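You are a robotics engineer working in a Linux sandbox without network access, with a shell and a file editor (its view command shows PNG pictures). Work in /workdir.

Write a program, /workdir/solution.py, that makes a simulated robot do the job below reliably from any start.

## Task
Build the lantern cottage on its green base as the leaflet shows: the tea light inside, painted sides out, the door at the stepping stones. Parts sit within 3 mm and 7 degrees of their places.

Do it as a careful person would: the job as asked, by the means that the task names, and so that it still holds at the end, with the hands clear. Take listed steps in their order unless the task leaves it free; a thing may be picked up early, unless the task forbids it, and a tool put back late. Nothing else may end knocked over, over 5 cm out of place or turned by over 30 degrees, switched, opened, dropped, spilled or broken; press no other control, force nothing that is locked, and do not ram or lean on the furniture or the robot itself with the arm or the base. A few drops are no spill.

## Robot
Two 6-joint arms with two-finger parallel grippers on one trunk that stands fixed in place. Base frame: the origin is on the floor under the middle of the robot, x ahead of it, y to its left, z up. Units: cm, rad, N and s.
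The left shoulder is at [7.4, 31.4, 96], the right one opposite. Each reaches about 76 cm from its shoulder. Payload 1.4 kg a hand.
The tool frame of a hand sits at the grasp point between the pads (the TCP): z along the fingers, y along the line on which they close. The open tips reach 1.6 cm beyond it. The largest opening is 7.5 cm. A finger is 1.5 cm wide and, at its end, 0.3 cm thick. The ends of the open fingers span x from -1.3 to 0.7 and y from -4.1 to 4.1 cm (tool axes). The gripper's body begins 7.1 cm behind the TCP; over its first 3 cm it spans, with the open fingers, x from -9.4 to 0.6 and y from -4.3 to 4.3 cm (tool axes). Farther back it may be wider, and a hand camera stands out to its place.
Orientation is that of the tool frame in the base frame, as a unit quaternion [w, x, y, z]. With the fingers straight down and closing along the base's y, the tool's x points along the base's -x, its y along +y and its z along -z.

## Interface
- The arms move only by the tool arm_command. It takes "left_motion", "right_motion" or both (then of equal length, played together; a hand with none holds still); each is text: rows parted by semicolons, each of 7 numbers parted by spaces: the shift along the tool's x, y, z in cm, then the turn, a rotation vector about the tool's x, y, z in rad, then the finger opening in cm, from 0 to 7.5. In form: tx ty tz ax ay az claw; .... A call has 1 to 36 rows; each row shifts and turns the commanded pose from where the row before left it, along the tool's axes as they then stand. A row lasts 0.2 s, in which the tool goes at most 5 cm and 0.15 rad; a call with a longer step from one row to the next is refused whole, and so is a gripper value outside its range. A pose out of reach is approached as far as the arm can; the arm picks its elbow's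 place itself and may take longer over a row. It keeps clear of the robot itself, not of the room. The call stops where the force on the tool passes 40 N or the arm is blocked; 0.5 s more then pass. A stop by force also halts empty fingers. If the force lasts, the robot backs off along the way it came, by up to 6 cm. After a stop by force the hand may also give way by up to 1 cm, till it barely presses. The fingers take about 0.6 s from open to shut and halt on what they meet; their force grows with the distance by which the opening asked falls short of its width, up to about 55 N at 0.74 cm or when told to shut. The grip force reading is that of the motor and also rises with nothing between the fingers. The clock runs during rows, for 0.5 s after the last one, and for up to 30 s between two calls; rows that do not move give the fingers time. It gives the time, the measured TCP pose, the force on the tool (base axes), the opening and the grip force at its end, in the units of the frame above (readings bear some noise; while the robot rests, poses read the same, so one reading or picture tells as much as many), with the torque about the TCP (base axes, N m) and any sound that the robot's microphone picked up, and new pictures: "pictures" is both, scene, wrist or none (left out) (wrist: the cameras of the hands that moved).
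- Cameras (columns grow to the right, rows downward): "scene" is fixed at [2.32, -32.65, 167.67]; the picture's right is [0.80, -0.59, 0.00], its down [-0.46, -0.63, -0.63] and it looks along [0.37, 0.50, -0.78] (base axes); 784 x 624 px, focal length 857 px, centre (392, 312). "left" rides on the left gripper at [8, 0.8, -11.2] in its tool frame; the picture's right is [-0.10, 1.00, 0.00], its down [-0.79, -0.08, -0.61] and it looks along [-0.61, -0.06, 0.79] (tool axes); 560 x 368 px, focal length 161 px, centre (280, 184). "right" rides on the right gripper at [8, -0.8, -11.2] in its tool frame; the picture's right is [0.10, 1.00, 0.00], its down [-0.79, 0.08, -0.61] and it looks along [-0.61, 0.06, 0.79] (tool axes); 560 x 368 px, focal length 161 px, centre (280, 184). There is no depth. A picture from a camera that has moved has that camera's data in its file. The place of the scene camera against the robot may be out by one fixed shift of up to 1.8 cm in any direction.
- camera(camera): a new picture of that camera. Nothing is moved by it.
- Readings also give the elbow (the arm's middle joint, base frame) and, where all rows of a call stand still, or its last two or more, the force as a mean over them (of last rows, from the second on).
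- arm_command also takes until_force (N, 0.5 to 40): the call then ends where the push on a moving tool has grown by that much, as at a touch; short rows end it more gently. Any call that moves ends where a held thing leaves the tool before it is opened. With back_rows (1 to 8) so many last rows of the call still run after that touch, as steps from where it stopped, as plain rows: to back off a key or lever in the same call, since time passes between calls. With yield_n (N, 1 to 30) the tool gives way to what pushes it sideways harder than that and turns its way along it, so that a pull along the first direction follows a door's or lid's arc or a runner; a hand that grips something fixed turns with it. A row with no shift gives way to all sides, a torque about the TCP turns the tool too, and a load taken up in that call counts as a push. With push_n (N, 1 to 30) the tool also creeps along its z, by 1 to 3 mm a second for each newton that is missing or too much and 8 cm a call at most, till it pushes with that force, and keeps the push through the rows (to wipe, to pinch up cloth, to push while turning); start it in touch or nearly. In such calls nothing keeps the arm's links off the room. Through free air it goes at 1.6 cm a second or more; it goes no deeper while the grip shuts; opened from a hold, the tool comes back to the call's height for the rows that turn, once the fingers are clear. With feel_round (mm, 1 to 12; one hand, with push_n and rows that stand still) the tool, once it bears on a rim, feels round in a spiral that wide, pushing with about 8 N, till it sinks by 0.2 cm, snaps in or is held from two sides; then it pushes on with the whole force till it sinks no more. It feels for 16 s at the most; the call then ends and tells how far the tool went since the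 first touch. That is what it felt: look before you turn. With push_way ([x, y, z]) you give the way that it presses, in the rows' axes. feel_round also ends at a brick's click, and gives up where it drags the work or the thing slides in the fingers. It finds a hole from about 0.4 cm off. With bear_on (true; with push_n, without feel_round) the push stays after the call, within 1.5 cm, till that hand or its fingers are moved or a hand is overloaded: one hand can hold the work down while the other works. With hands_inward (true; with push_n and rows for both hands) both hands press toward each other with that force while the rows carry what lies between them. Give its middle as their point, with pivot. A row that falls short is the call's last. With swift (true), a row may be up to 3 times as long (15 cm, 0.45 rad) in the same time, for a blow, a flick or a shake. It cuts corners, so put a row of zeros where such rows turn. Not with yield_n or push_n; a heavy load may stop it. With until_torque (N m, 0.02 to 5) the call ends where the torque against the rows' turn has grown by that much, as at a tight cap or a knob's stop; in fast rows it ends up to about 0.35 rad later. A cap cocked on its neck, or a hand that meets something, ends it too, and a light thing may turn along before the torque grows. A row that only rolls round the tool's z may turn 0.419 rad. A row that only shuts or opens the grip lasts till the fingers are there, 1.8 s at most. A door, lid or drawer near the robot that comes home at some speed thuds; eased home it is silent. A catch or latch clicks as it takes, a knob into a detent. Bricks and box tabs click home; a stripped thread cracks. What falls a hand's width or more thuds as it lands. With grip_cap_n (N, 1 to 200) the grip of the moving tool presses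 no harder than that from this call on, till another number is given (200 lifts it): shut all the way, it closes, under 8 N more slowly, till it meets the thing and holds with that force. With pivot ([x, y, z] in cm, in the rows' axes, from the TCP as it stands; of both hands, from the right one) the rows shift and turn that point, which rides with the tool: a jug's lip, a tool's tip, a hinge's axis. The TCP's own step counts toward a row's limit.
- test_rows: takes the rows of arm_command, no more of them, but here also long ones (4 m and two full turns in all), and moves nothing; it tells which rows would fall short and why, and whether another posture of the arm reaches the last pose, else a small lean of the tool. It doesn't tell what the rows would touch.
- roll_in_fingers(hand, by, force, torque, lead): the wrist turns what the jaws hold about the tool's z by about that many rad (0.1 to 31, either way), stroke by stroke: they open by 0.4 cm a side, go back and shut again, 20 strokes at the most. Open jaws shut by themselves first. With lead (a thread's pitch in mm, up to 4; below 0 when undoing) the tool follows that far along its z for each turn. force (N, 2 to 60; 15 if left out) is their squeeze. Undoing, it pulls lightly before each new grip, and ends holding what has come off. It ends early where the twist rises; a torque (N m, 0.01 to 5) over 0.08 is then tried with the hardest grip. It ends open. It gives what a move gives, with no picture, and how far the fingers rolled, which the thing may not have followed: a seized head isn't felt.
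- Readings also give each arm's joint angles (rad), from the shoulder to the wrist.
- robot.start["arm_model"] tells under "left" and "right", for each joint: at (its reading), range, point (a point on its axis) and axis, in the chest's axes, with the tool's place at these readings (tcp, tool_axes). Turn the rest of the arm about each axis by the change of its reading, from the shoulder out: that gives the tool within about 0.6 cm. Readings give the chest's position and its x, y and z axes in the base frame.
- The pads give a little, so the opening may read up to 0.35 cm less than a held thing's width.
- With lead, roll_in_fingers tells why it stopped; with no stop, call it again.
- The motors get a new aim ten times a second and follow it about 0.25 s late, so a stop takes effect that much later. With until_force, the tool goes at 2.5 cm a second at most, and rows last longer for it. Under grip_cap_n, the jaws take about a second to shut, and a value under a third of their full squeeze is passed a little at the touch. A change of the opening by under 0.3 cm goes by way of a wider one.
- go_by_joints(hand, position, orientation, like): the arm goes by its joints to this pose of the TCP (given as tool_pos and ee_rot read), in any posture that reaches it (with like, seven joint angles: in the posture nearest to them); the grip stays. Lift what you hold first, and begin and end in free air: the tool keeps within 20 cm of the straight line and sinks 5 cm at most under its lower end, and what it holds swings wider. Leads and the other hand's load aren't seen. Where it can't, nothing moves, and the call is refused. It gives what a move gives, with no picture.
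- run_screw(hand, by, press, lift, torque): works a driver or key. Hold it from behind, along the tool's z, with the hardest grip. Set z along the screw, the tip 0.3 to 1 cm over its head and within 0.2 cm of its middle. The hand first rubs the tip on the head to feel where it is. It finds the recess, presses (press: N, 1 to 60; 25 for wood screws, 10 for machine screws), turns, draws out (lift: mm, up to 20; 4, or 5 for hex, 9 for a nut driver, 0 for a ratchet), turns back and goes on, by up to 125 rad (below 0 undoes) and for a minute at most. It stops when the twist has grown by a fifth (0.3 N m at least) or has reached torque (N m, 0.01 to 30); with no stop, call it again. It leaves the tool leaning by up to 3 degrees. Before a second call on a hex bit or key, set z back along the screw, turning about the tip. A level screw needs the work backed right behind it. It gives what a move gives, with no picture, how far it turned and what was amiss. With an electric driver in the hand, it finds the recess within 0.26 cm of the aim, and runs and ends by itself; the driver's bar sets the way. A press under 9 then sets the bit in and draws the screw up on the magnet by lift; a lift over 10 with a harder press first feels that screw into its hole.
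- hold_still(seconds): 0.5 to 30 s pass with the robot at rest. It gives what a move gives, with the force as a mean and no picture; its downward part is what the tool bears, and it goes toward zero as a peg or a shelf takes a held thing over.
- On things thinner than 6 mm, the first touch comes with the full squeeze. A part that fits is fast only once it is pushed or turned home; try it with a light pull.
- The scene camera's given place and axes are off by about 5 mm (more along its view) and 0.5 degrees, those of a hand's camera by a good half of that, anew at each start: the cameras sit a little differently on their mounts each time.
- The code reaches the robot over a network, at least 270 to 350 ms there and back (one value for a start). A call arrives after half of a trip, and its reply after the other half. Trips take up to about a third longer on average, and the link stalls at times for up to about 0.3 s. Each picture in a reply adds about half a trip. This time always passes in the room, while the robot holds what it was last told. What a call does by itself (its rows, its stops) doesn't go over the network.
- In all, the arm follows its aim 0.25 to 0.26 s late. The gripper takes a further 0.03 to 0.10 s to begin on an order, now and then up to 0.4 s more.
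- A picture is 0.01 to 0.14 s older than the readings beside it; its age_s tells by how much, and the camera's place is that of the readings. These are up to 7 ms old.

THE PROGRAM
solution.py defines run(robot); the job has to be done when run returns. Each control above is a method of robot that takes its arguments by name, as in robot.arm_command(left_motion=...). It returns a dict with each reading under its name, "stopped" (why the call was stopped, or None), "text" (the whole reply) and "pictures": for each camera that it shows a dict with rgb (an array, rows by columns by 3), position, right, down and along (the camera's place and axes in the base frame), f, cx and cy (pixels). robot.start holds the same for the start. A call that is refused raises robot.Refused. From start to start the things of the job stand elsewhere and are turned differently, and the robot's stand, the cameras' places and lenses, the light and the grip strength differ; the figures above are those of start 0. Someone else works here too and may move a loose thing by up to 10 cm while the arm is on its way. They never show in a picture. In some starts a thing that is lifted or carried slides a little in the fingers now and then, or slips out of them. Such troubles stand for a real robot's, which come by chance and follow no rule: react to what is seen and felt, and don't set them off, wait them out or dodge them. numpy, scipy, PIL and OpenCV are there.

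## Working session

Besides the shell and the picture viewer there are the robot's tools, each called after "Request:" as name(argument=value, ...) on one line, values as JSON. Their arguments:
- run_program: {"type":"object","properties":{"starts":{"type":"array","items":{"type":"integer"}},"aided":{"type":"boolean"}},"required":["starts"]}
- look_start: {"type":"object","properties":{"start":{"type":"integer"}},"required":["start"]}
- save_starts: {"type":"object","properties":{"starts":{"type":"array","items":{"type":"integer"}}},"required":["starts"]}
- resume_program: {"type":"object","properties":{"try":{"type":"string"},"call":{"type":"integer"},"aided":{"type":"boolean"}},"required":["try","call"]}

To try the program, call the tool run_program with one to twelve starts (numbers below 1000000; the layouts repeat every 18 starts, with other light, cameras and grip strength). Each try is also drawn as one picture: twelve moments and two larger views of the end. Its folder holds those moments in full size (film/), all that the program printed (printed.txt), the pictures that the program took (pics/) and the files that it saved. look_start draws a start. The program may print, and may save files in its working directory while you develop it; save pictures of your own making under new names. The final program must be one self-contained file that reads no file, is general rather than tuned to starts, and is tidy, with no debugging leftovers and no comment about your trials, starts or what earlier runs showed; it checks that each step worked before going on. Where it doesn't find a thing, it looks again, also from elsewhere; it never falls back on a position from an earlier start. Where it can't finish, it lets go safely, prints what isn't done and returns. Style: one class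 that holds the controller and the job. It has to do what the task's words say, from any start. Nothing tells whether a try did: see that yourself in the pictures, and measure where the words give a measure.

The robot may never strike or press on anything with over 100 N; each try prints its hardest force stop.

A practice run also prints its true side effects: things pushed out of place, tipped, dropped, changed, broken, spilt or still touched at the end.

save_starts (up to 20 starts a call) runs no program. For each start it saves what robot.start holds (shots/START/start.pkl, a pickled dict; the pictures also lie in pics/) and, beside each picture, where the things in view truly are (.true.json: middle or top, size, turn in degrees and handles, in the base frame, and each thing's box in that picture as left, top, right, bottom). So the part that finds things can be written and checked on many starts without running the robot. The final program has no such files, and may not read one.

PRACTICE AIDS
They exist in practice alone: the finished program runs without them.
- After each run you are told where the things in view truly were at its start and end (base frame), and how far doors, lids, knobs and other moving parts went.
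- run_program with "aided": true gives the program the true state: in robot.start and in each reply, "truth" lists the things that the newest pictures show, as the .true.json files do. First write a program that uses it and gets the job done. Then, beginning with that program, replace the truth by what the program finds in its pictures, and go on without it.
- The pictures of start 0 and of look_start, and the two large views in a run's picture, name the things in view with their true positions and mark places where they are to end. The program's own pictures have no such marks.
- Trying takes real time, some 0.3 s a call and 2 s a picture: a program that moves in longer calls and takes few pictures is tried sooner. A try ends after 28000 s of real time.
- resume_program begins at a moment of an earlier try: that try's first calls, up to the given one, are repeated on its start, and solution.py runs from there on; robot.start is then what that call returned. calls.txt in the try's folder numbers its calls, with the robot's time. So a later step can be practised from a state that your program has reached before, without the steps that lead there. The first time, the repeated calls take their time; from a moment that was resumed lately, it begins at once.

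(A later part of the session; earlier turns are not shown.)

```bash
cd /workdir && cat src/a_core.py
```

```text
"""Builds the lantern cottage with two soft arms.

Every thing of the kit has a small solid model. The models are fitted to the edges in the
cameras' pictures, which tells both where the things are and how far each hand truly lies from
its reading. A part is led to its seat with one corner first, pressed against the sides that guide
it, righted, and looked at again before the next one is fetched.

Units are cm and rad; a pose is a 4 x 4 matrix, and most functions also take stacks of them.
"""
from itertools import permutations, product
from types import SimpleNamespace as Record

import cv2
import numpy as np
from scipy.linalg import block_diag
from scipy.sparse.csgraph import dijkstra
from scipy.spatial.transform import Rotation

DEG = np.pi / 180
TABLE = 74.0  # the height of its top
SIDE = {"left": 1, "right": -1}
OTHER = {"left": "right", "right": "left"}
OPEN = 7.5
UP = np.array([0.0, 0.0, 1.0])


# ---------------------------------------------------------------- poses

def shift(x=0.0, y=0.0, z=0.0):
    place = np.stack(np.broadcast_arrays(x, y, z), -1)
    pose = np.tile(np.eye(4), place.shape[:-1] + (1, 1))
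    pose[..., :3, 3] = place
    return pose


def turn(axis, angle):
    i, j = {"x": (1, 2), "y": (2, 0), "z": (0, 1)}[axis]
    pose = np.tile(np.eye(4), np.shape(angle) + (1, 1))
    pose[..., i, i] = pose[..., j, j] = np.cos(angle)
    pose[..., j, i] = np.sin(angle)
    pose[..., i, j] = -np.sin(angle)
    return pose


def inverse(pose):
    back = pose.copy()
    back[..., :3, :3] = np.swapaxes(pose[..., :3, :3], -1, -2)
    back[..., :3, 3:] = -back[..., :3, :3] @ pose[..., :3, 3:]
    return back


def carry(pose, points):
    """Points given in a pose's axes, in the axes that the pose is given in."""
    return points @ np.swapaxes(pose[..., :3, :3], -1, -2) + pose[..., None, :3, 3]


def step(six):
    """The pose of a shift followed by a rotation vector."""
    pose = shift(six[..., 0], six[..., 1], six[..., 2])
    pose[..., :3, :3] = Rotation.from_rotvec(six[..., 3:]).as_matrix()
    return pose


def between(first, second):
    """The step from one pose to another, in the first one's axes."""
    pose = inverse(first) @ second
    return np.concatenate([pose[..., :3, 3], Rotation.from_matrix(pose[..., :3, :3]).as_rotvec()], -1)


def nudge(pose, six):
    """The pose shifted and turned on the spot, in the base's axes."""
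    moved = step(six) @ pose
    moved[..., :3, 3] = pose[..., :3, 3] + six[..., :3]
    return moved


def offset(first, second):
    """The nudge that takes one pose to another."""
    spin = Rotation.from_matrix(second[..., :3, :3] @ np.swapaxes(first[..., :3, :3], -1, -2))
    return np.concatenate([second[..., :3, 3] - first[..., :3, 3], spin.as_rotvec()], -1)


def about(point, pose):
    """The pose's turn made about a point in place of the origin."""
    return shift(*point) @ pose @ inverse(shift(*point))


def spread(*six):
    """A covariance from three deviations in cm and three in degrees."""
    return np.diag(np.square(np.r_[six[:3], np.multiply(six[3:], DEG)]))


def size(vectors):
    return np.linalg.norm(vectors, axis=-1)


# ---------------------------------------------------------------- the arm

DOWN = np.diag([-1.0, 1.0, -1.0, 1.0])
UPPER_ARM, FOREARM, ELBOW_KINK = 26.4, np.hypot(24.5, 6.0), np.arctan2(6.0, 24.5)
JOINT_LOW = np.array([-1.6, -1.2, 0.24, -1.536, -1.536, -2.059])
JOINT_HIGH = np.array([1.6, 1.9, 2.7, 1.536, 1.536, 2.059])
JOINT_FRICTION = np.array([0.17, 0.35, 0.3, 0.3, 0.25, 0.22]) * DEG  # how far a joint trails its command


def pointing(x, y, z, yaw=0.0, tilt=0.0):
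    """A tool pose with the fingers down, tilted away from the hand's camera."""
    return shift(x, y, z) @ turn("z", yaw) @ turn("y", -tilt) @ DOWN


def links(hand, joints):
    """The frames of the elbow, the wrist's two bends and the tool."""
    q = np.moveaxis(joints, -1, 0)
    elbow = shift(6, 30 * SIDE[hand], 96) @ turn("z", q[0]) @ shift(2) @ turn("y", q[1]) @ shift(z=UPPER_ARM)
    pitch = elbow @ turn("y", q[2] - np.pi / 2) @ shift(24.5, 0, 6) @ turn("y", q[3] - np.pi / 2)
    swing = pitch @ shift(z=-7.4) @ turn("x", q[4])
    return elbow, pitch, swing, swing @ turn("z", q[5]) @ shift(-4.4, 0, -16.63) @ DOWN


def solve(hand, pose):
    """The joints for a tool pose, and about how many cm it lies inside the arm's limits."""
    x, y, z, place = (pose[..., :3, i] for i in range(4))
    wrist = place - 4.4 * x - 16.63 * z - (6, 30 * SIDE[hand], 96)
    heading = np.arctan2(wrist[..., 1], wrist[..., 0])
    c, s = np.cos(heading), np.sin(heading)
    swing = np.arcsin(np.clip(c * z[..., 1] - s * z[..., 0], -1, 1))
    pitch = np.arctan2(-z[..., 2], c * z[..., 0] + s * z[..., 1])
    out = size(wrist[..., :2]) - 2 - 7.4 * np.cos(pitch)
    up = wrist[..., 2] + 7.4 * np.sin(pitch)
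    span = np.hypot(out, up)
    bend = np.arccos(np.clip((span**2 - UPPER_ARM**2 - FOREARM**2) / (2 * UPPER_ARM * FOREARM), -1, 1))
    lift = np.arctan2(out, up) - np.arctan2(FOREARM * np.sin(bend), UPPER_ARM + FOREARM * np.cos(bend))
    ahead = np.stack([c * np.sin(pitch), s * np.sin(pitch), np.cos(pitch)], -1)
    roll = np.arctan2(-(ahead * y).sum(-1), -(ahead * x).sum(-1))
    elbow = bend + ELBOW_KINK
    joints = np.stack([heading, lift, elbow, pitch - lift - elbow + np.pi / 2, swing, roll], -1)
    free = np.minimum(joints - JOINT_LOW, JOINT_HIGH - joints).min(-1)
    return joints, np.minimum(UPPER_ARM + FOREARM - span, 25 * free)


def read_pose(reply, hand):
    w, *xyz = reply[hand + "_ee_rot"]
    pose = shift(*reply[hand + "_tool_pos"])
    pose[:3, :3] = Rotation.from_quat([*xyz, w]).as_matrix()
    return pose


def camera_pose(picture):
    u, _, v = np.linalg.svd(np.c_[picture["right"], picture["down"], picture["along"]])
    pose = shift(*picture["position"])
    pose[:3, :3] = u @ v
    return pose


# ---------------------------------------------------------------- solid models

COLOURS = {
    "table": (100, 88, 128), "green": (92, 138, 94), "groove": (45, 75, 48), "bush": (42, 100, 70),
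    "white": (185, 183, 182), "roof": (140, 68, 62), "ridge": (110, 55, 52), "pink": (160, 95, 118),
    "yellow": (150, 118, 45), "blue": (75, 105, 140), "wood": (125, 90, 55), "slot": (45, 32, 22),
    "grey": (120, 120, 140), "hole": (35, 33, 42), "flame": (190, 125, 45), "door": (115, 38, 30),
    "sill": (75, 42, 28), "dark": (38, 38, 40), "paper": (160, 155, 150), "any": (110, 110, 110),
}
PAINT = {name: i for i, name in enumerate(COLOURS)}
HULL_WAYS = np.array([way for way in product((-1.0, 0.0, 1.0), repeat=3) if 0 < np.abs(way).sum() < 3])
HULL_WAYS /= size(HULL_WAYS)[:, None]


def loft(rings, paint, caps=None, cuts=(), drawn=True):
    """A convex solid through rings of points, less the solids in cuts."""
    rings = np.array(rings, float)
    count, n = rings.shape[:2]
    points = rings.reshape(-1, 3)
    middle = points.mean(0)
    faces = [[i * n + j, i * n + (j + 1) % n, (i + 1) * n + (j + 1) % n, (i + 1) * n + j]
             for i in range(count - 1) for j in range(n)]
    paints = [paint] * len(faces) + list(caps or (paint, paint))
    faces += [list(range(n)), list(range((count - 1) * n, count * n))]
    normals, meeting = [], {}
    for index, face in enumerate(faces):
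        corners = points[face]
        normal = np.cross(corners, np.roll(corners, -1, 0)).sum(0)
        normals.append(normal / size(normal) * np.sign(normal @ (corners.mean(0) - middle)))
        for ends in zip(face, face[1:] + face[:1]):
            meeting.setdefault(tuple(sorted(ends)), []).append(index)
    normals = np.array(normals)
    return Record(points=points, normals=normals, cuts=list(cuts), drawn=drawn,
                  levels=np.array([(points[face] @ normal).max() for face, normal in zip(faces, normals)]),
                  paints=np.array([PAINT[name] for name in paints]),
                  edges=points[np.array(list(meeting))], flanks=normals[np.array(list(meeting.values()))],
                  middle=middle, radius=size(points - middle).max())


def upright(outline, low, high, paint, **more):
    """A prism on an outline in x and y."""
    return loft([[(x, y, z) for x, y in outline] for z in (low, high)], paint, **more)


def facing(outline, front, back, paint, **more):
    """A prism on an outline in x and z."""
    return loft([[(x, y, z) for x, z in outline] for y in (front, back)], paint, **more)


def box(width, height, x=0.0, y=0.0):
    return [(x + i * width / 2, y + j * height / 2) for i, j in ((-1, -1), (1, -1), (1, 1), (-1, 1))]


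def ring(radius, x=0.0, y=0.0, n=24):
    return [(x + radius * np.cos(a), y + radius * np.sin(a)) for a in np.arange(n) * 2 * np.pi / n]


def rounded(width, height, radius, x=0.0, y=0.0, n=5):
    return [(cx + radius * np.cos(a), cy + radius * np.sin(a))
            for k, (cx, cy) in enumerate(box(width - 2 * radius, height - 2 * radius, x, y))
            for a in (k + 2 + np.linspace(0, 1, n)) * np.pi / 2]


def egg(radius, half_height, x, y, z, paint, n):
    return loft([[(u, v, z - half_height * np.cos(a)) for u, v in ring(radius * np.sin(a), x, y, n)]
                 for a in np.linspace(0.25, np.pi - 0.25, 7)], paint)


def model(*solids):
    """A thing's shape: its solids, their edges, and the hulls and points by which gaps are measured."""
    drawn = [part for solid in solids if solid.drawn for part in [solid] + solid.cuts]
    flanks = np.concatenate([part.flanks for part in drawn])
    points = np.concatenate([solid.points for solid in solids])
    middle = (points.min(0) + points.max(0)) / 2
    rims = np.concatenate([solid.edges for solid in solids if solid.radius > 1.7] + [solids[0].edges])
    outline = (rims[:, :1] + np.linspace(0, 1, 9)[:, None] * (rims[:, 1:] - rims[:, :1])).reshape(-1, 3)
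    outline = np.concatenate([points, outline])
    return Record(solids=solids, edges=np.concatenate([part.edges for part in drawn]), flanks=flanks,
                  smooth=(flanks[:, 0] * flanks[:, 1]).sum(1) > 0.8, points=points,
                  middle=middle, radius=size(points - middle).max(),
                  hulls=np.array([(solid.points @ HULL_WAYS.T).max(0) for solid in solids]),
                  outline=outline[np.unique(np.round(outline / 1.1), axis=0, return_index=True)[1]])


# The base's origin is under the middle of the house, with the stepping stones toward its -y.
LAWN, FLOOR = 1.95, 1.17  # the heights of its top and of the bottom of its grooves
GABLE_OUTLINE = [(-4.4, 0), (4.4, 0), (4.4, 6.17), (0, 10.57), (-4.4, 6.17)]


def panel(outline, paint, windows, marks):
    """A wall or gable; its origin is the middle of its foot, with the painted side toward its -y."""
    cuts = [facing(window, -0.59, 0.59, "white") for window in windows]
    return model(facing(outline, -0.59, 0.59, "white", caps=(paint, "white"), cuts=cuts),
                 *[facing(mark, -0.61, -0.57, colour, drawn=colour == "door") for mark, colour in marks])


MODELS = {
    "base": model(
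        upright(rounded(17.6, 15.6, 1.97, 1.99, -1.19), 0, LAWN, "green",
                cuts=[upright(box(8.91, 10.12), FLOOR, LAWN, "groove")]),
        upright(box(6.28, 7.46), FLOOR - 0.01, LAWN, "groove", caps=("groove", "green"),
                cuts=[upright(ring(1.99), FLOOR, LAWN, "groove")]),
        egg(1.47, 1.47, 8.2, -5.99, 2.85, "bush", 16),
        *[upright(rounded(2.12, 0.98, 0.45, x, y, 3), LAWN, LAWN + 0.06, "white")
          for x, y in ((0.02, -5.88), (0.32, -7.09), (-0.18, -8.3))]),
    "wall": panel(box(7.5, 6.08, 0, 3.04), "pink", [box(1.58, 2.02, x, 3.75) for x in (-1.7, 1.7)],
                  [(box(2.2, 0.3, x, 2.49), "sill") for x in (-1.7, 1.7)]),
    "window gable": panel(GABLE_OUTLINE, "blue", [box(2.4, 2.4, 0, 3.96)], [(box(3, 0.3, 0, 2.51), "sill")]),
    "door gable": panel(GABLE_OUTLINE, "yellow", [ring(0.78, 0, 6.95, 12)],
                        [(box(2.1, 0.3, 0, 5.9), "sill"),
                         ([(-1.19, 0.9), (1.19, 0.9)] + ring(1.19, 0, 3.54, 12)[:7], "door")]),
    "stand": model(upright(rounded(11, 11, 0.49, n=4), 0, 1.52, "wood",
                           cuts=[upright(box(9.2, 1.45, 0, y), 0.7, 1.52, "slot") for y in (-3.5, 3.5)])),
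    "roof": model(
        *[facing([(s * 5.4, 0.63), (s * 5.4, 1.52), (s * 0.67, 6.22), (0, 6.22), (0, 6)], -5.8, 5.8, "roof")
          for s in (-1, 1)],
        upright(box(1.34, 11.6), 6.22, 7.79, "ridge"),
        upright(box(1.17, 1.17, 0, 3.59), 7.79, 8.89, "white"),
        *[facing([(s * 5.37, 0), (s * 5.37, 0.62), (0, 6), (0, 5.34)], end * 5.17, end * 5.8, "white")
          for s in (-1, 1) for end in (-1, 1)]),
    "chimney": model(upright(box(2.33, 2.33), 0, 2.78, "grey", cuts=[upright(box(1.32, 1.32), 0, 2.78, "hole")])),
    "tea light": model(upright(ring(1.9), 0, 1.97, "white"), egg(0.4, 0.85, 0, 0, 2.64, "flame", 10)),
    "leaflet": model(loft([[(x, y, z) for y, z in ((-9.69, 0.43), (-9.44, 0.33), (5.6, 26.36), (5.35, 26.46))]
                           for x in (-21, 21)], "paper")),
}

# A finger's cross-sections: height along the tool, back edge, inner face, outer face.
FINGER = np.array([(1.45, -0.55, 0.0, 0.3), (-0.55, -2.3, 0.04, 0.58),
                   (-2.5, -4.05, 0.16, 1.29), (-5.0, -7.0, 0.33, 2.35)])


def hand_model(opening):
    """The gripper in its tool frame; only the fingers are matched in pictures."""
    solids = [upright(box(10.1, 8.6, -4.35), -9.4, -5.9, "dark", drawn=False),
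              upright(ring(3, -4.4, 0, 8), -20, -9.4, "dark", drawn=False)]
    for s in (-1, 1):
        rings = [[(x, s * (opening / 2 + y), z) for x, y in ((0.6, inner), (0.6, outer), (back, outer), (back, inner))]
                 for z, back, inner, outer in FINGER]
        solids += [loft(rings[k:k + 2], "dark") for k in range(3)]
        solids.append(upright(box(10.1, 2.1, -4.35, s * (opening / 2 + 1.45)), -6.8, -4.9, "dark", drawn=False))
    return model(*solids)


def hand_balls(opening):
    """Balls (x, y, z, radius) that fill the gripper and its camera."""
    balls = [(x, y, -7.6, 1.9) for x in (-7.8, -5.6, -3.3, -1.1) for y in (-2.7, -0.9, 0.9, 2.7)]
    balls += [(-4.4, 0, z, 3.5) for z in (-11, -14, -17)] + [(9, 0, -12, 2.6), (5, 0, -13, 1.6), (1.5, 0, -13, 1.6)]
    for z in (1.3, 0.6, -0.3, -1.3, -2.4, -3.6, -5.0):
        back, inner, outer = (np.interp(-z, -FINGER[:, 0], FINGER[:, k]) for k in (1, 2, 3))
        radius = (outer - inner) / 2
        for x in np.linspace(back + radius, 0.6 - radius, 2 + int(-back / 1.4)):
            balls += [(x, s * (opening / 2 + inner + radius), z, radius) for s in (-1, 1)]
    balls += [(x, s * (opening / 2 + 1.45), -5.9, 1.2) for x in np.linspace(-8.3, -0.4, 5) for s in (-1, 1)]
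    return np.array(balls)


def arm_balls(hand, joints):
    """The middles and radii of balls on the wrist, its motor and the forearm."""
    elbow, pitch, _, _ = links(hand, joints)
    wrist = carry(pitch, np.array([(0, 0, 0), (0, 0, -7.4), (5.8, 0, -6.8)]))
    forearm = wrist[..., :1, :] + np.linspace(0.25, 1, 4)[:, None] * (elbow - pitch)[..., None, :3, 3]
    return np.concatenate([wrist, forearm], -2), np.r_[4.2, 4.2, 3.9, [4.5] * 4]


def distance(shape, pose, points, reach):
    """How far points are from a model at least; only those within reach are told exactly."""
    local = (points - pose[:3, 3]) @ pose[:3, :3]
    gap = size(local - shape.middle) - shape.radius
    near = gap < reach
    if shape is MODELS["leaflet"]:
        sheet = shape.solids[0]
        gap[near] = (local[near] @ sheet.normals.T - sheet.levels).max(-1)
    else:
        gap[near] = ((local[near] @ HULL_WAYS.T)[:, None] - shape.hulls).max(-1).min(-1)
    return gap
```

```bash
cd /workdir && cat src/b_vision.py
```

```text
# ---------------------------------------------------------------- frames and views

def frame(name, pose, parent=None, shape=None, **more):
    """Something with an uncertain pose, which may ride on a parent and may have a solid model."""
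    return Record(name=name, pose=pose, prior=pose, cov=None, parent=parent, shape=shape, lost=False, **more)


def expect(item, pose, cov):
    """Sets where a frame is thought to be, and how surely, in its parent's axes."""
    axes = np.kron(np.eye(2), pose[:3, :3])
    item.pose = item.prior = pose
    item.cov = axes.T @ cov @ axes


def lineage(item):
    """A frame and all that it rides on."""
    return [item] + (lineage(item.parent) if item.parent else [])


def where(item):
    """A frame's pose in the robot's base frame."""
    return where(item.parent) @ item.pose if item.parent else item.pose


def rides_on(item, carrier):
    return any(link is carrier for link in lineage(item))


def missing(item):
    return any(link.lost for link in lineage(item))


def view_of(picture, camera, **more):
    return Record(camera=camera, image=picture["rgb"].astype(np.float32), likeness=None, focal=picture["f"],
                  centre=np.array([picture["cx"], picture["cy"]]) - 0.5,
                  limits=np.array(picture["rgb"].shape[1::-1]), **more)


def altered(record, **changes):
    """A copy of a record with some changes."""
    return Record(**{**vars(record), **changes})


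def project(view, points):
    return points[..., :2] / np.maximum(points[..., 2:], 1e-3) * view.focal + view.centre


def shows(view, item):
    """Whether the middle of a thing lies within the picture."""
    pixel = project(view, carry(inverse(where(view.camera)) @ where(item), item.shape.middle[None]))
    return ((0 < pixel) & (pixel < view.limits)).all()


def rays(view, pixels):
    ways = np.c_[(pixels - view.centre) / view.focal, np.ones(len(pixels))]
    return ways / size(ways)[:, None]


def sample(image, pixels):
    """The image's colours at places between its pixels."""
    grid = pixels.astype(np.float32).reshape(len(pixels), -1, 2)
    found = cv2.remap(image, grid[..., 0], grid[..., 1], cv2.INTER_LINEAR, borderMode=cv2.BORDER_REPLICATE)
    return found.reshape(pixels.shape[:-1] + image.shape[2:])


def toward(origin, ways, middle, radius):
    """Which rays pass through a ball."""
    gap = middle - origin
    outside = gap @ gap - radius**2
    return np.nonzero(ways @ gap > np.sqrt(outside))[0] if outside > 0 else np.arange(len(ways))


def passage(solid, origin, ways, grow=0.0):
    """Where rays enter and leave a convex solid, and by which faces."""
    slope = ways @ solid.normals.T
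    slope[np.abs(slope) < 1e-9] = 1e-9
    depth = (solid.levels + grow - solid.normals @ origin) / slope
    enter, leave = np.where(slope < 0, depth, -1e9), np.where(slope > 0, depth, 1e9)
    return enter.max(1), leave.min(1), enter.argmax(1), leave.argmin(1)


def on_table(view, pixels):
    """Where the rays through these pixels meet the table's plane."""
    camera = where(view.camera)
    ways = rays(view, pixels) @ camera[:3, :3].T
    return camera[:2, 3] + ways[:, :2] * (TABLE - camera[2, 3]) / np.minimum(ways[:, 2:], -0.01)


def inside(corners, points):
    """How far points lie inside the rectangle between these corners."""
    return np.minimum(points - corners.min(0), corners.max(0) - points).min(-1)


def cast(view, pixels):
    """What the models show at these pixels: depth, normal, paint and the body's number."""
    camera = where(view.camera)
    ways = rays(view, pixels)
    fall = -ways @ camera[2, :3]
    depth = np.where(fall > 0.05, (camera[2, 3] - TABLE) / np.maximum(fall, 0.05), 1e4)
    normal = np.tile([0.0, 0.0, 1.0], (len(ways), 1))
    paint = np.where(inside(view.table, on_table(view, pixels)) > 0, PAINT["table"], PAINT["any"])
    owner = np.full(len(ways), -1)
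    for number, body in enumerate(view.bodies):
        pose = where(body)
        local = inverse(pose) @ camera
        origin, local_ways = local[:3, 3], ways @ local[:3, :3].T
        near = toward(origin, local_ways, body.shape.middle, body.shape.radius)
        for solid in body.shape.solids if len(near) else ():
            hit = near[toward(origin, local_ways[near], solid.middle, solid.radius)]
            if not len(hit):
                continue
            enter, leave, face, _ = passage(solid, origin, local_ways[hit])
            normals, paints = solid.normals[face], solid.paints[face]
            for cut in solid.cuts:
                start, end, _, inner = passage(cut, origin, local_ways[hit], 1e-3)
                hollow = (start <= enter) & (enter < end)
                enter = np.where(hollow, end, enter)
                normals[hollow], paints[hollow] = -cut.normals[inner[hollow]], cut.paints[inner[hollow]]
            first = (0 < enter) & (enter < leave) & (enter < depth[hit])
            hit = hit[first]
            depth[hit], paint[hit], owner[hit] = enter[first], paints[first], number
            normal[hit] = normals[first] @ pose[:3, :3].T
    return depth, normal, paint, owner


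def keep(marks, which):
    return Record(**{name: values[which] for name, values in vars(marks).items()})


def edge_marks(view, names, gap):
    """Points on the visible edges of the named bodies, with the paints on their two sides."""
    to_camera = inverse(where(view.camera))
    rows = []
    for number, body in enumerate(view.bodies):
        if body.name not in names:
            continue
        shape, pose = body.shape, to_camera @ where(body)
        front = np.einsum("ekj,ej->ek", shape.flanks, inverse(pose)[:3, 3] - shape.edges[:, 0]) > 0
        ends = carry(pose, shape.edges)
        run = np.diff(project(view, ends), axis=1)[:, 0]
        length = size(run)
        shown = (~shape.smooth | (front[:, 0] != front[:, 1])) & (ends[..., 2].min(1) > 1) & (length > 0.7)
        count = np.where(shown, np.clip(np.round(length / gap), 1, 60), 0).astype(int)
        edge = np.repeat(np.arange(len(count)), count)
        part = (np.arange(len(edge)) - np.repeat(np.cumsum(count) - count, count) + 0.5) / count[edge]
        point = shape.edges[edge, 0] + part[:, None] * (shape.edges[edge, 1] - shape.edges[edge, 0])
        seen = carry(pose, point)
        rows.append({"body": np.full(len(edge), number), "edge": edge + 1000 * number, "point": point,
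                     "pixel": project(view, seen), "depth": size(seen),
                     "across": run[edge, ::-1] * (-1, 1) / length[edge, None],
                     "weight": np.minimum(length[edge] / count[edge] / gap, 1)})
    if not rows:
        return None
    marks = Record(**{name: np.concatenate([row[name] for row in rows]) for name in rows[0]})
    marks = keep(marks, ((marks.pixel > 3) & (marks.pixel < view.limits - 4)).all(1))
    marks = keep(marks, cast(view, marks.pixel)[0] > marks.depth - 0.04)
    beside = marks.pixel[:, None] + np.array([-2, -0.5, 0.5, 2])[:, None] * marks.across[:, None]
    depth, normal, paint, owner = (found.reshape((-1, 4) + found.shape[1:])
                                   for found in cast(view, beside.reshape(-1, 2)))
    change = (paint[:, 1:] != paint[:, :-1]) | ((normal[:, 1:] * normal[:, :-1]).sum(-1) < 0.8)
    own = (owner == marks.body[:, None]) & (np.abs(depth / marks.depth[:, None] - 1) < 0.005 + 6 / view.focal)
    robot = np.array([body.name.startswith(tuple(SIDE)) for body in view.bodies] + [False])
    marks.paint = paint
    marks.weight *= np.where(change[:, 0] | change[:, 2], 0.25, 1)
    marks.sure = np.where((paint == PAINT["any"]).any(1), 0.25, 1)
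    marks = keep(marks, change[:, 1] & own[:, 1:3].any(1) & (robot[marks.body] | ~robot[owner].any(1)))
    return marks if len(marks.body) else None


def tone(colour):
    """Log colour as red and blue against green, and brightness."""
    level = np.log(np.maximum(colour, 0) + 8.0)
    return np.stack([level[..., 0] - level[..., 1], level[..., 2] - level[..., 1], level.mean(-1)], -1)


TONES = tone(np.array(list(COLOURS.values()), float))


def mismatch(found, paint):
    """How unlike a paint a tone is; gloss may wash its colour out."""
    hue, wanted = found[..., :2], TONES[paint][..., :2]
    strength = np.clip((hue * wanted).sum(-1) / ((wanted**2).sum(-1) + 1e-4), 0.55, 1.35)
    miss = ((hue - strength[..., None] * wanted)**2).sum(-1) / 0.11**2
    miss = miss + ((found[..., 2] - TONES[paint][..., 2]) / 0.6)**2
    return np.where(paint == PAINT["any"], 3.0, miss)


def match_edges(view, marks, reach):
    """Gives each mark its three likeliest edges in the picture, within reach pixels."""
    places = np.arange(-reach - 2, reach + 2.01, 0.5)
    line = marks.pixel[:, None] + places[:, None] * marks.across[:, None]
    along = marks.across[:, None, ::-1] * (1, -1)
    colour = sum(sample(view.image, line + side * along) for side in (-0.9, 0, 0.9)) / 3
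    slope = size(2 * (colour[:, 5:-3] - colour[:, 3:-5]) + colour[:, 6:-2] - colour[:, 2:-6]) / 4
    before, after = tone((colour[:, :-8] + colour[:, 1:-7]) / 2), tone((colour[:, 8:] + colour[:, 7:-1]) / 2)
    paint = marks.paint[:, :, None]
    quality = slope**2 / (slope**2 + 25)
    for found, near, far in ((before, 1, 0), (after, 2, 3)):
        quality *= 0.1 + np.exp(-np.minimum(mismatch(found, paint[:, near]), mismatch(found, paint[:, far])) / 4)
    jump, wanted = after - before, TONES[paint[:, 2]] - TONES[paint[:, 1]]
    contrast = (jump**2 * (0.6, 0.6, 3)).sum(-1)
    expected = (wanted**2 * (1, 1, 0.15)).sum(-1) + 0.02
    agreement = np.clip(2.5 * (jump * wanted * (1, 1, 0.15)).sum(-1) / expected, 0.02, 1)
    quality *= contrast / (contrast + 0.06) * (agreement + (1 - agreement) * 0.02 / expected)
    quality[:, [0, -1]] = 0
    quality[:, 1:-1] *= (slope[:, 1:-1] > slope[:, :-2]) & (slope[:, 1:-1] >= slope[:, 2:])
    best = np.clip(np.argsort(-quality, 1)[:, :3], 1, slope.shape[1] - 2)
    left, top, right = (np.take_along_axis(slope, best + k, 1) for k in (-1, 0, 1))
    vertex = (left - right) / np.minimum(4 * (left - 2 * top + right), -1e-6)
    marks.found = places[4 + best] + np.clip(vertex, -0.25, 0.25)
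    marks.quality = np.take_along_axis(quality, best, 1)
    return marks


def edge_errors(view, marks, columns, blur):
    """The marks' distances from their edges, their weights, and how the frames would change them."""
    camera = where(view.camera)
    poses = np.array([where(body) for body in view.bodies])[marks.body]
    points = carry(poses, marks.point[:, None])[:, 0]
    seen = carry(inverse(camera), points)
    gaps = ((project(view, seen) - marks.pixel) * marks.across).sum(1)[:, None] - marks.found
    belief = marks.quality * np.exp(-0.5 * (gaps / blur)**2)
    total = belief.sum(1)
    marks.hit = marks.weight * total / (total + 0.04)
    pull = np.c_[marks.across, -(marks.across * seen[:, :2]).sum(1) / seen[:, 2]] * view.focal / seen[:, 2:]
    pull = pull @ camera[:3, :3].T
    slopes = np.zeros((len(points), 6 * len(columns)))
    movers = [(item, marks.body == number, 1)
              for number in np.unique(marks.body) for item in lineage(view.bodies[number])]
    for item, rows, sign in movers + [(item, slice(None), -1) for item in lineage(view.camera)]:
        if id(item) in columns:
            pose = where(item)
            local = pull[rows] @ pose[:3, :3]
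            slopes[rows, columns[id(item)]] += sign * np.c_[local, np.cross(carry(inverse(pose), points[rows]), local)]
    return (belief * gaps).sum(1) / (total + 1e-12), marks.hit, slopes


def evidence(view, marks, rows, weights):
    """The weighted products of the marks' rows, allowing for each edge to be a little off as a whole."""
    firsts = np.flatnonzero(np.diff(marks.edge, prepend=-1))
    weighted = rows * weights[:, None]
    shared = np.add.reduceat(weighted, firsts)
    doubt = 0.3**2 + (0.02 * view.focal / marks.depth[firsts])**2
    return weighted.T @ rows - shared.T / (np.add.reduceat(weights, firsts) + 1 / doubt) @ shared


# Stages of a fit: how far to search for edges, and the blurs with which they are weighed, in pixels.
FINE = ((4, (2, 1.2, 0.8)), (2.5, (0.7, 0.6)))
NEAR = ((10, (5, 3.5, 2.5)),) + FINE
WIDE = ((25, (15, 10, 7, 5)), (18, (7, 5))) + NEAR


def fit(views, free, bodies, stages):
    """Moves the free frames so that the bodies' edges lie on those in the pictures.

    Returns for each body's name the length of edge in view, the share of it that was found, and
    the votes of its edges, in which short and long ones count nearly alike.
    """
    names = [body.name for body in bodies]
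    columns = {id(item): slice(6 * i, 6 * i + 6) for i, item in enumerate(free)}
    priors = np.array([item.prior for item in free])
    stiffness = block_diag(*[np.linalg.inv(item.cov) for item in free])
    for reach, blurs in stages:
        marked = [(view, edge_marks(view, names, 2.5 if reach < 5 else 4)) for view in views]
        marked = [(view, match_edges(view, marks, reach)) for view, marks in marked if marks]
        for blur in np.repeat(blurs, 2):
            normal = stiffness.copy()
            pull = stiffness @ between(priors, np.array([item.pose for item in free])).ravel()
            for view, marks in marked:
                errors, weights, slopes = edge_errors(view, marks, columns, blur)
                terms = evidence(view, marks, np.c_[slopes, errors], weights / max(blur, 0.9)**2)
                normal += terms[:-1, :-1]
                pull += terms[:-1, -1]
            for item, change in zip(free, step(-np.linalg.solve(normal, pull).reshape(-1, 6))):
                item.pose = item.pose @ change
    sums = {name: np.zeros(3) for name in names}
    for view, marks in marked:
        firsts = np.flatnonzero(np.diff(marks.edge, prepend=-1))
        length, hit = (np.add.reduceat(values * marks.sure, firsts) for values in (marks.weight, marks.hit))
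        for number, *values in zip(marks.body[firsts], length, hit, (hit - 0.4 * length) / (length + 3)):
            sums[view.bodies[number].name] += values
    return {name: Record(length=length, share=hit / (length + 1e-9), votes=votes)
            for name, (length, hit, votes) in sums.items()}


# ---------------------------------------------------------------- searching by colour

def lattice(xs, ys):
    return np.stack(np.meshgrid(xs, ys), -1).reshape(-1, 2)


def likeness(view):
    """How well each pixel suits each paint; one on the table must also be like those around it."""
    if view.likeness is None:
        tones = tone(cv2.GaussianBlur(view.image, (0, 0), 0.6))
        view.likeness = np.dstack([np.exp(-mismatch(tones, paint) / 4) for paint in PAINT.values()]).astype(np.float32)
        table = view.likeness[..., PAINT["table"]]
        around = cv2.GaussianBlur(np.dstack([tones, np.ones_like(table)]) * (table[..., None]**3 + 1e-6), (0, 0), 12)
        table *= np.exp(-(((tones - around[..., :3] / around[..., 3:]) / (0.09, 0.13, 0.4))**2).sum(-1))
    return view.likeness


def colour_gain(view, part, former):
    """By how many pixels the picture's colours suit a held part better than with its grip at a former pose."""
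    grip, to_camera = part.parent, inverse(where(view.camera))
    poses = np.array([former, grip.pose])
    corners = project(view, carry(to_camera @ where(grip.parent) @ poses @ part.pose, part.shape.points))
    low, high = np.clip([corners.min((0, 1)), corners.max((0, 1))], 0, view.limits - 1).astype(int)
    pixels, paints = lattice(*(range(a, b + 1, 2) for a, b in zip(low, high))), []
    for pose in poses:
        grip.pose = pose
        paints.append(cast(view, pixels)[2])
    before, after = likeness(view)[pixels[:, 1], pixels[:, 0], paints]
    return 4 * (after - before)[(np.array(paints) != PAINT["any"]).all(0)].sum()


def table_top(view, spot):
    """Points of the table's plane as far as the picture has the colour that the table has around a spot."""
    points = on_table(view, lattice(*map(range, view.limits))).reshape(*view.image.shape[:2], 2)
    tones, near = tone(cv2.GaussianBlur(view.image, (0, 0), 1.5)), size(points - spot) < 22
    own = np.median(tones[near & (likeness(view)[..., PAINT["table"]] > 0.4)], 0)
    alike = (np.abs(tones - own) < (0.06, 0.08, 0.6)).all(-1) & (size(points - where(view.camera)[:2, 3]) < 75)
    count, patches = cv2.connectedComponents(cv2.erode(alike.astype(np.uint8), np.ones((5, 5))))
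    return points[(patches > 0) & (np.bincount(patches[near], minlength=count)[patches] > 300)]


def scorer(view, members):
    """A function that tells how much better the picture is explained with painted points at given places.

    It also takes points around those, which the other bodies should explain.
    """
    rest = altered(view, bodies=[body for body in view.bodies if not any(body is member for member in members)])
    width, height = view.limits
    grid = lattice(np.arange(0.5, width, 2), np.arange(0.5, height, 2))
    depth, _, paint, _ = cast(rest, grid)
    depth[inside(view.table, on_table(view, grid)) < 0] = -np.inf
    depth, paint = (found.reshape(height // 2, -1).repeat(2, 0).repeat(2, 1) for found in (depth, paint))
    likes = likeness(view)
    plain = np.maximum(np.take_along_axis(likes, paint[..., None], -1), likes[..., [PAINT["table"]]])
    gains = np.concatenate([likes - plain, plain - 1], -1)
    to_camera = inverse(where(view.camera))

    def gain(points, paints):
        seen = carry(to_camera, points)
        pixels = project(view, seen) + 0.5
        within = np.clip(pixels, 0, view.limits - 1)
        u, v = np.moveaxis(within.astype(int), -1, 0)
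        return gains[v, u, paints] * ((pixels == within).all(-1) & (size(seen) < depth[v, u] + 1))

    def score(moves, points, paints, around):
        unexplained = -gain(moves[:, None] + around, -1).sum(-1) / max(len(around), 1)
        return gain(moves[:, None] + points, paints).sum(-1) * (1 - unexplained)
    return score


def silhouette(view, members, middle, radius):
    """Points on the members as the camera sees them, their paints, and points just around them."""
    pose = shift(*where(view.camera)[:3, 3])
    reach = size(middle - pose[:3, 3])
    pose[:3, :3] = Rotation.align_vectors(middle - pose[:3, 3], (0, 0, 1))[0].as_matrix()
    lens = altered(view, camera=frame("lens", pose), bodies=members, focal=14 * reach / radius, centre=15.5)
    pixels = lattice(range(32), range(32))
    depth, _, paint, owner = cast(lens, pixels)
    own = owner >= 0
    near = cv2.dilate(own.astype(np.uint8).reshape(32, 32), np.ones((5, 5))).ravel() > 0
    points = carry(pose, rays(lens, pixels) * np.where(own, depth, np.minimum(depth, reach))[:, None])
    return points[own], paint[own], points[(near | ~own.any()) & ~own]


def search(views, item, attitudes, places):
    """The likeliest poses of a thing with its riders, among rows of attitudes and places on the table."""
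    members = [body for body in views[0].bodies if rides_on(body, item)]
    scores = [scorer(view, members) for view in views]
    item.pose = np.eye(4)
    cloud = np.concatenate([carry(where(member), member.shape.outline) for member in members])
    middle = (cloud.min(0) + cloud.max(0)) / 2
    radius = size(cloud - middle).max()
    attitudes = attitudes.copy()
    attitudes[..., :2, 3] -= carry(attitudes, middle[None])[..., 0, :2]
    spots, promise = np.pad(places, ((0, 0), (0, 1))), np.zeros(len(places))
    around = np.array([(x, y, TABLE) for x, y in ring(1.2 * radius + 1)])
    for member, score in product(members, scores):
        shape = member.shape
        core = carry(attitudes.reshape(-1, 4, 4) @ where(member), 0.75 * shape.outline + 0.25 * shape.middle)
        core = np.random.default_rng(0).choice(core.reshape(-1, 3), 32)
        promise += np.maximum(score(spots, core, shape.solids[0].paints[-2], around),
                              0.6 * score(spots, core, PAINT["white"], around))
    moves = np.pad(lattice(range(-4, 5), range(-4, 5)), ((0, 0), (0, 1))) * max(radius / 11, 0.3)
    large, found = radius > 4, []
    for _ in range(3 if large else 12):
        spot = spots[promise.argmax()]
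        promise[size(spots - spot) < 0.5 * radius + 1.5] = -np.inf
        for row in attitudes:
            totals = []
            for attitude in row:
                item.pose = shift(*spot) @ attitude
                centre = carry(item.pose, middle[None])[0]
                totals.append(sum(score(moves, *silhouette(view, members, centre, radius))
                                  for view, score in zip(views, scores)))
            best = np.max(totals, 1)
            neighbours = np.maximum(np.roll(best, 1), np.roll(best, -1))
            peaks = [i for i in np.argsort(-best) if not large or best[i] >= neighbours[i]]
            found += [(best[i], shift(*(spot + moves[totals[i].argmax()])) @ row[i]) for i in peaks[:3]]
    return [pose for _, pose in sorted(found, key=lambda entry: -entry[0])[:5 if large else 9]]
```

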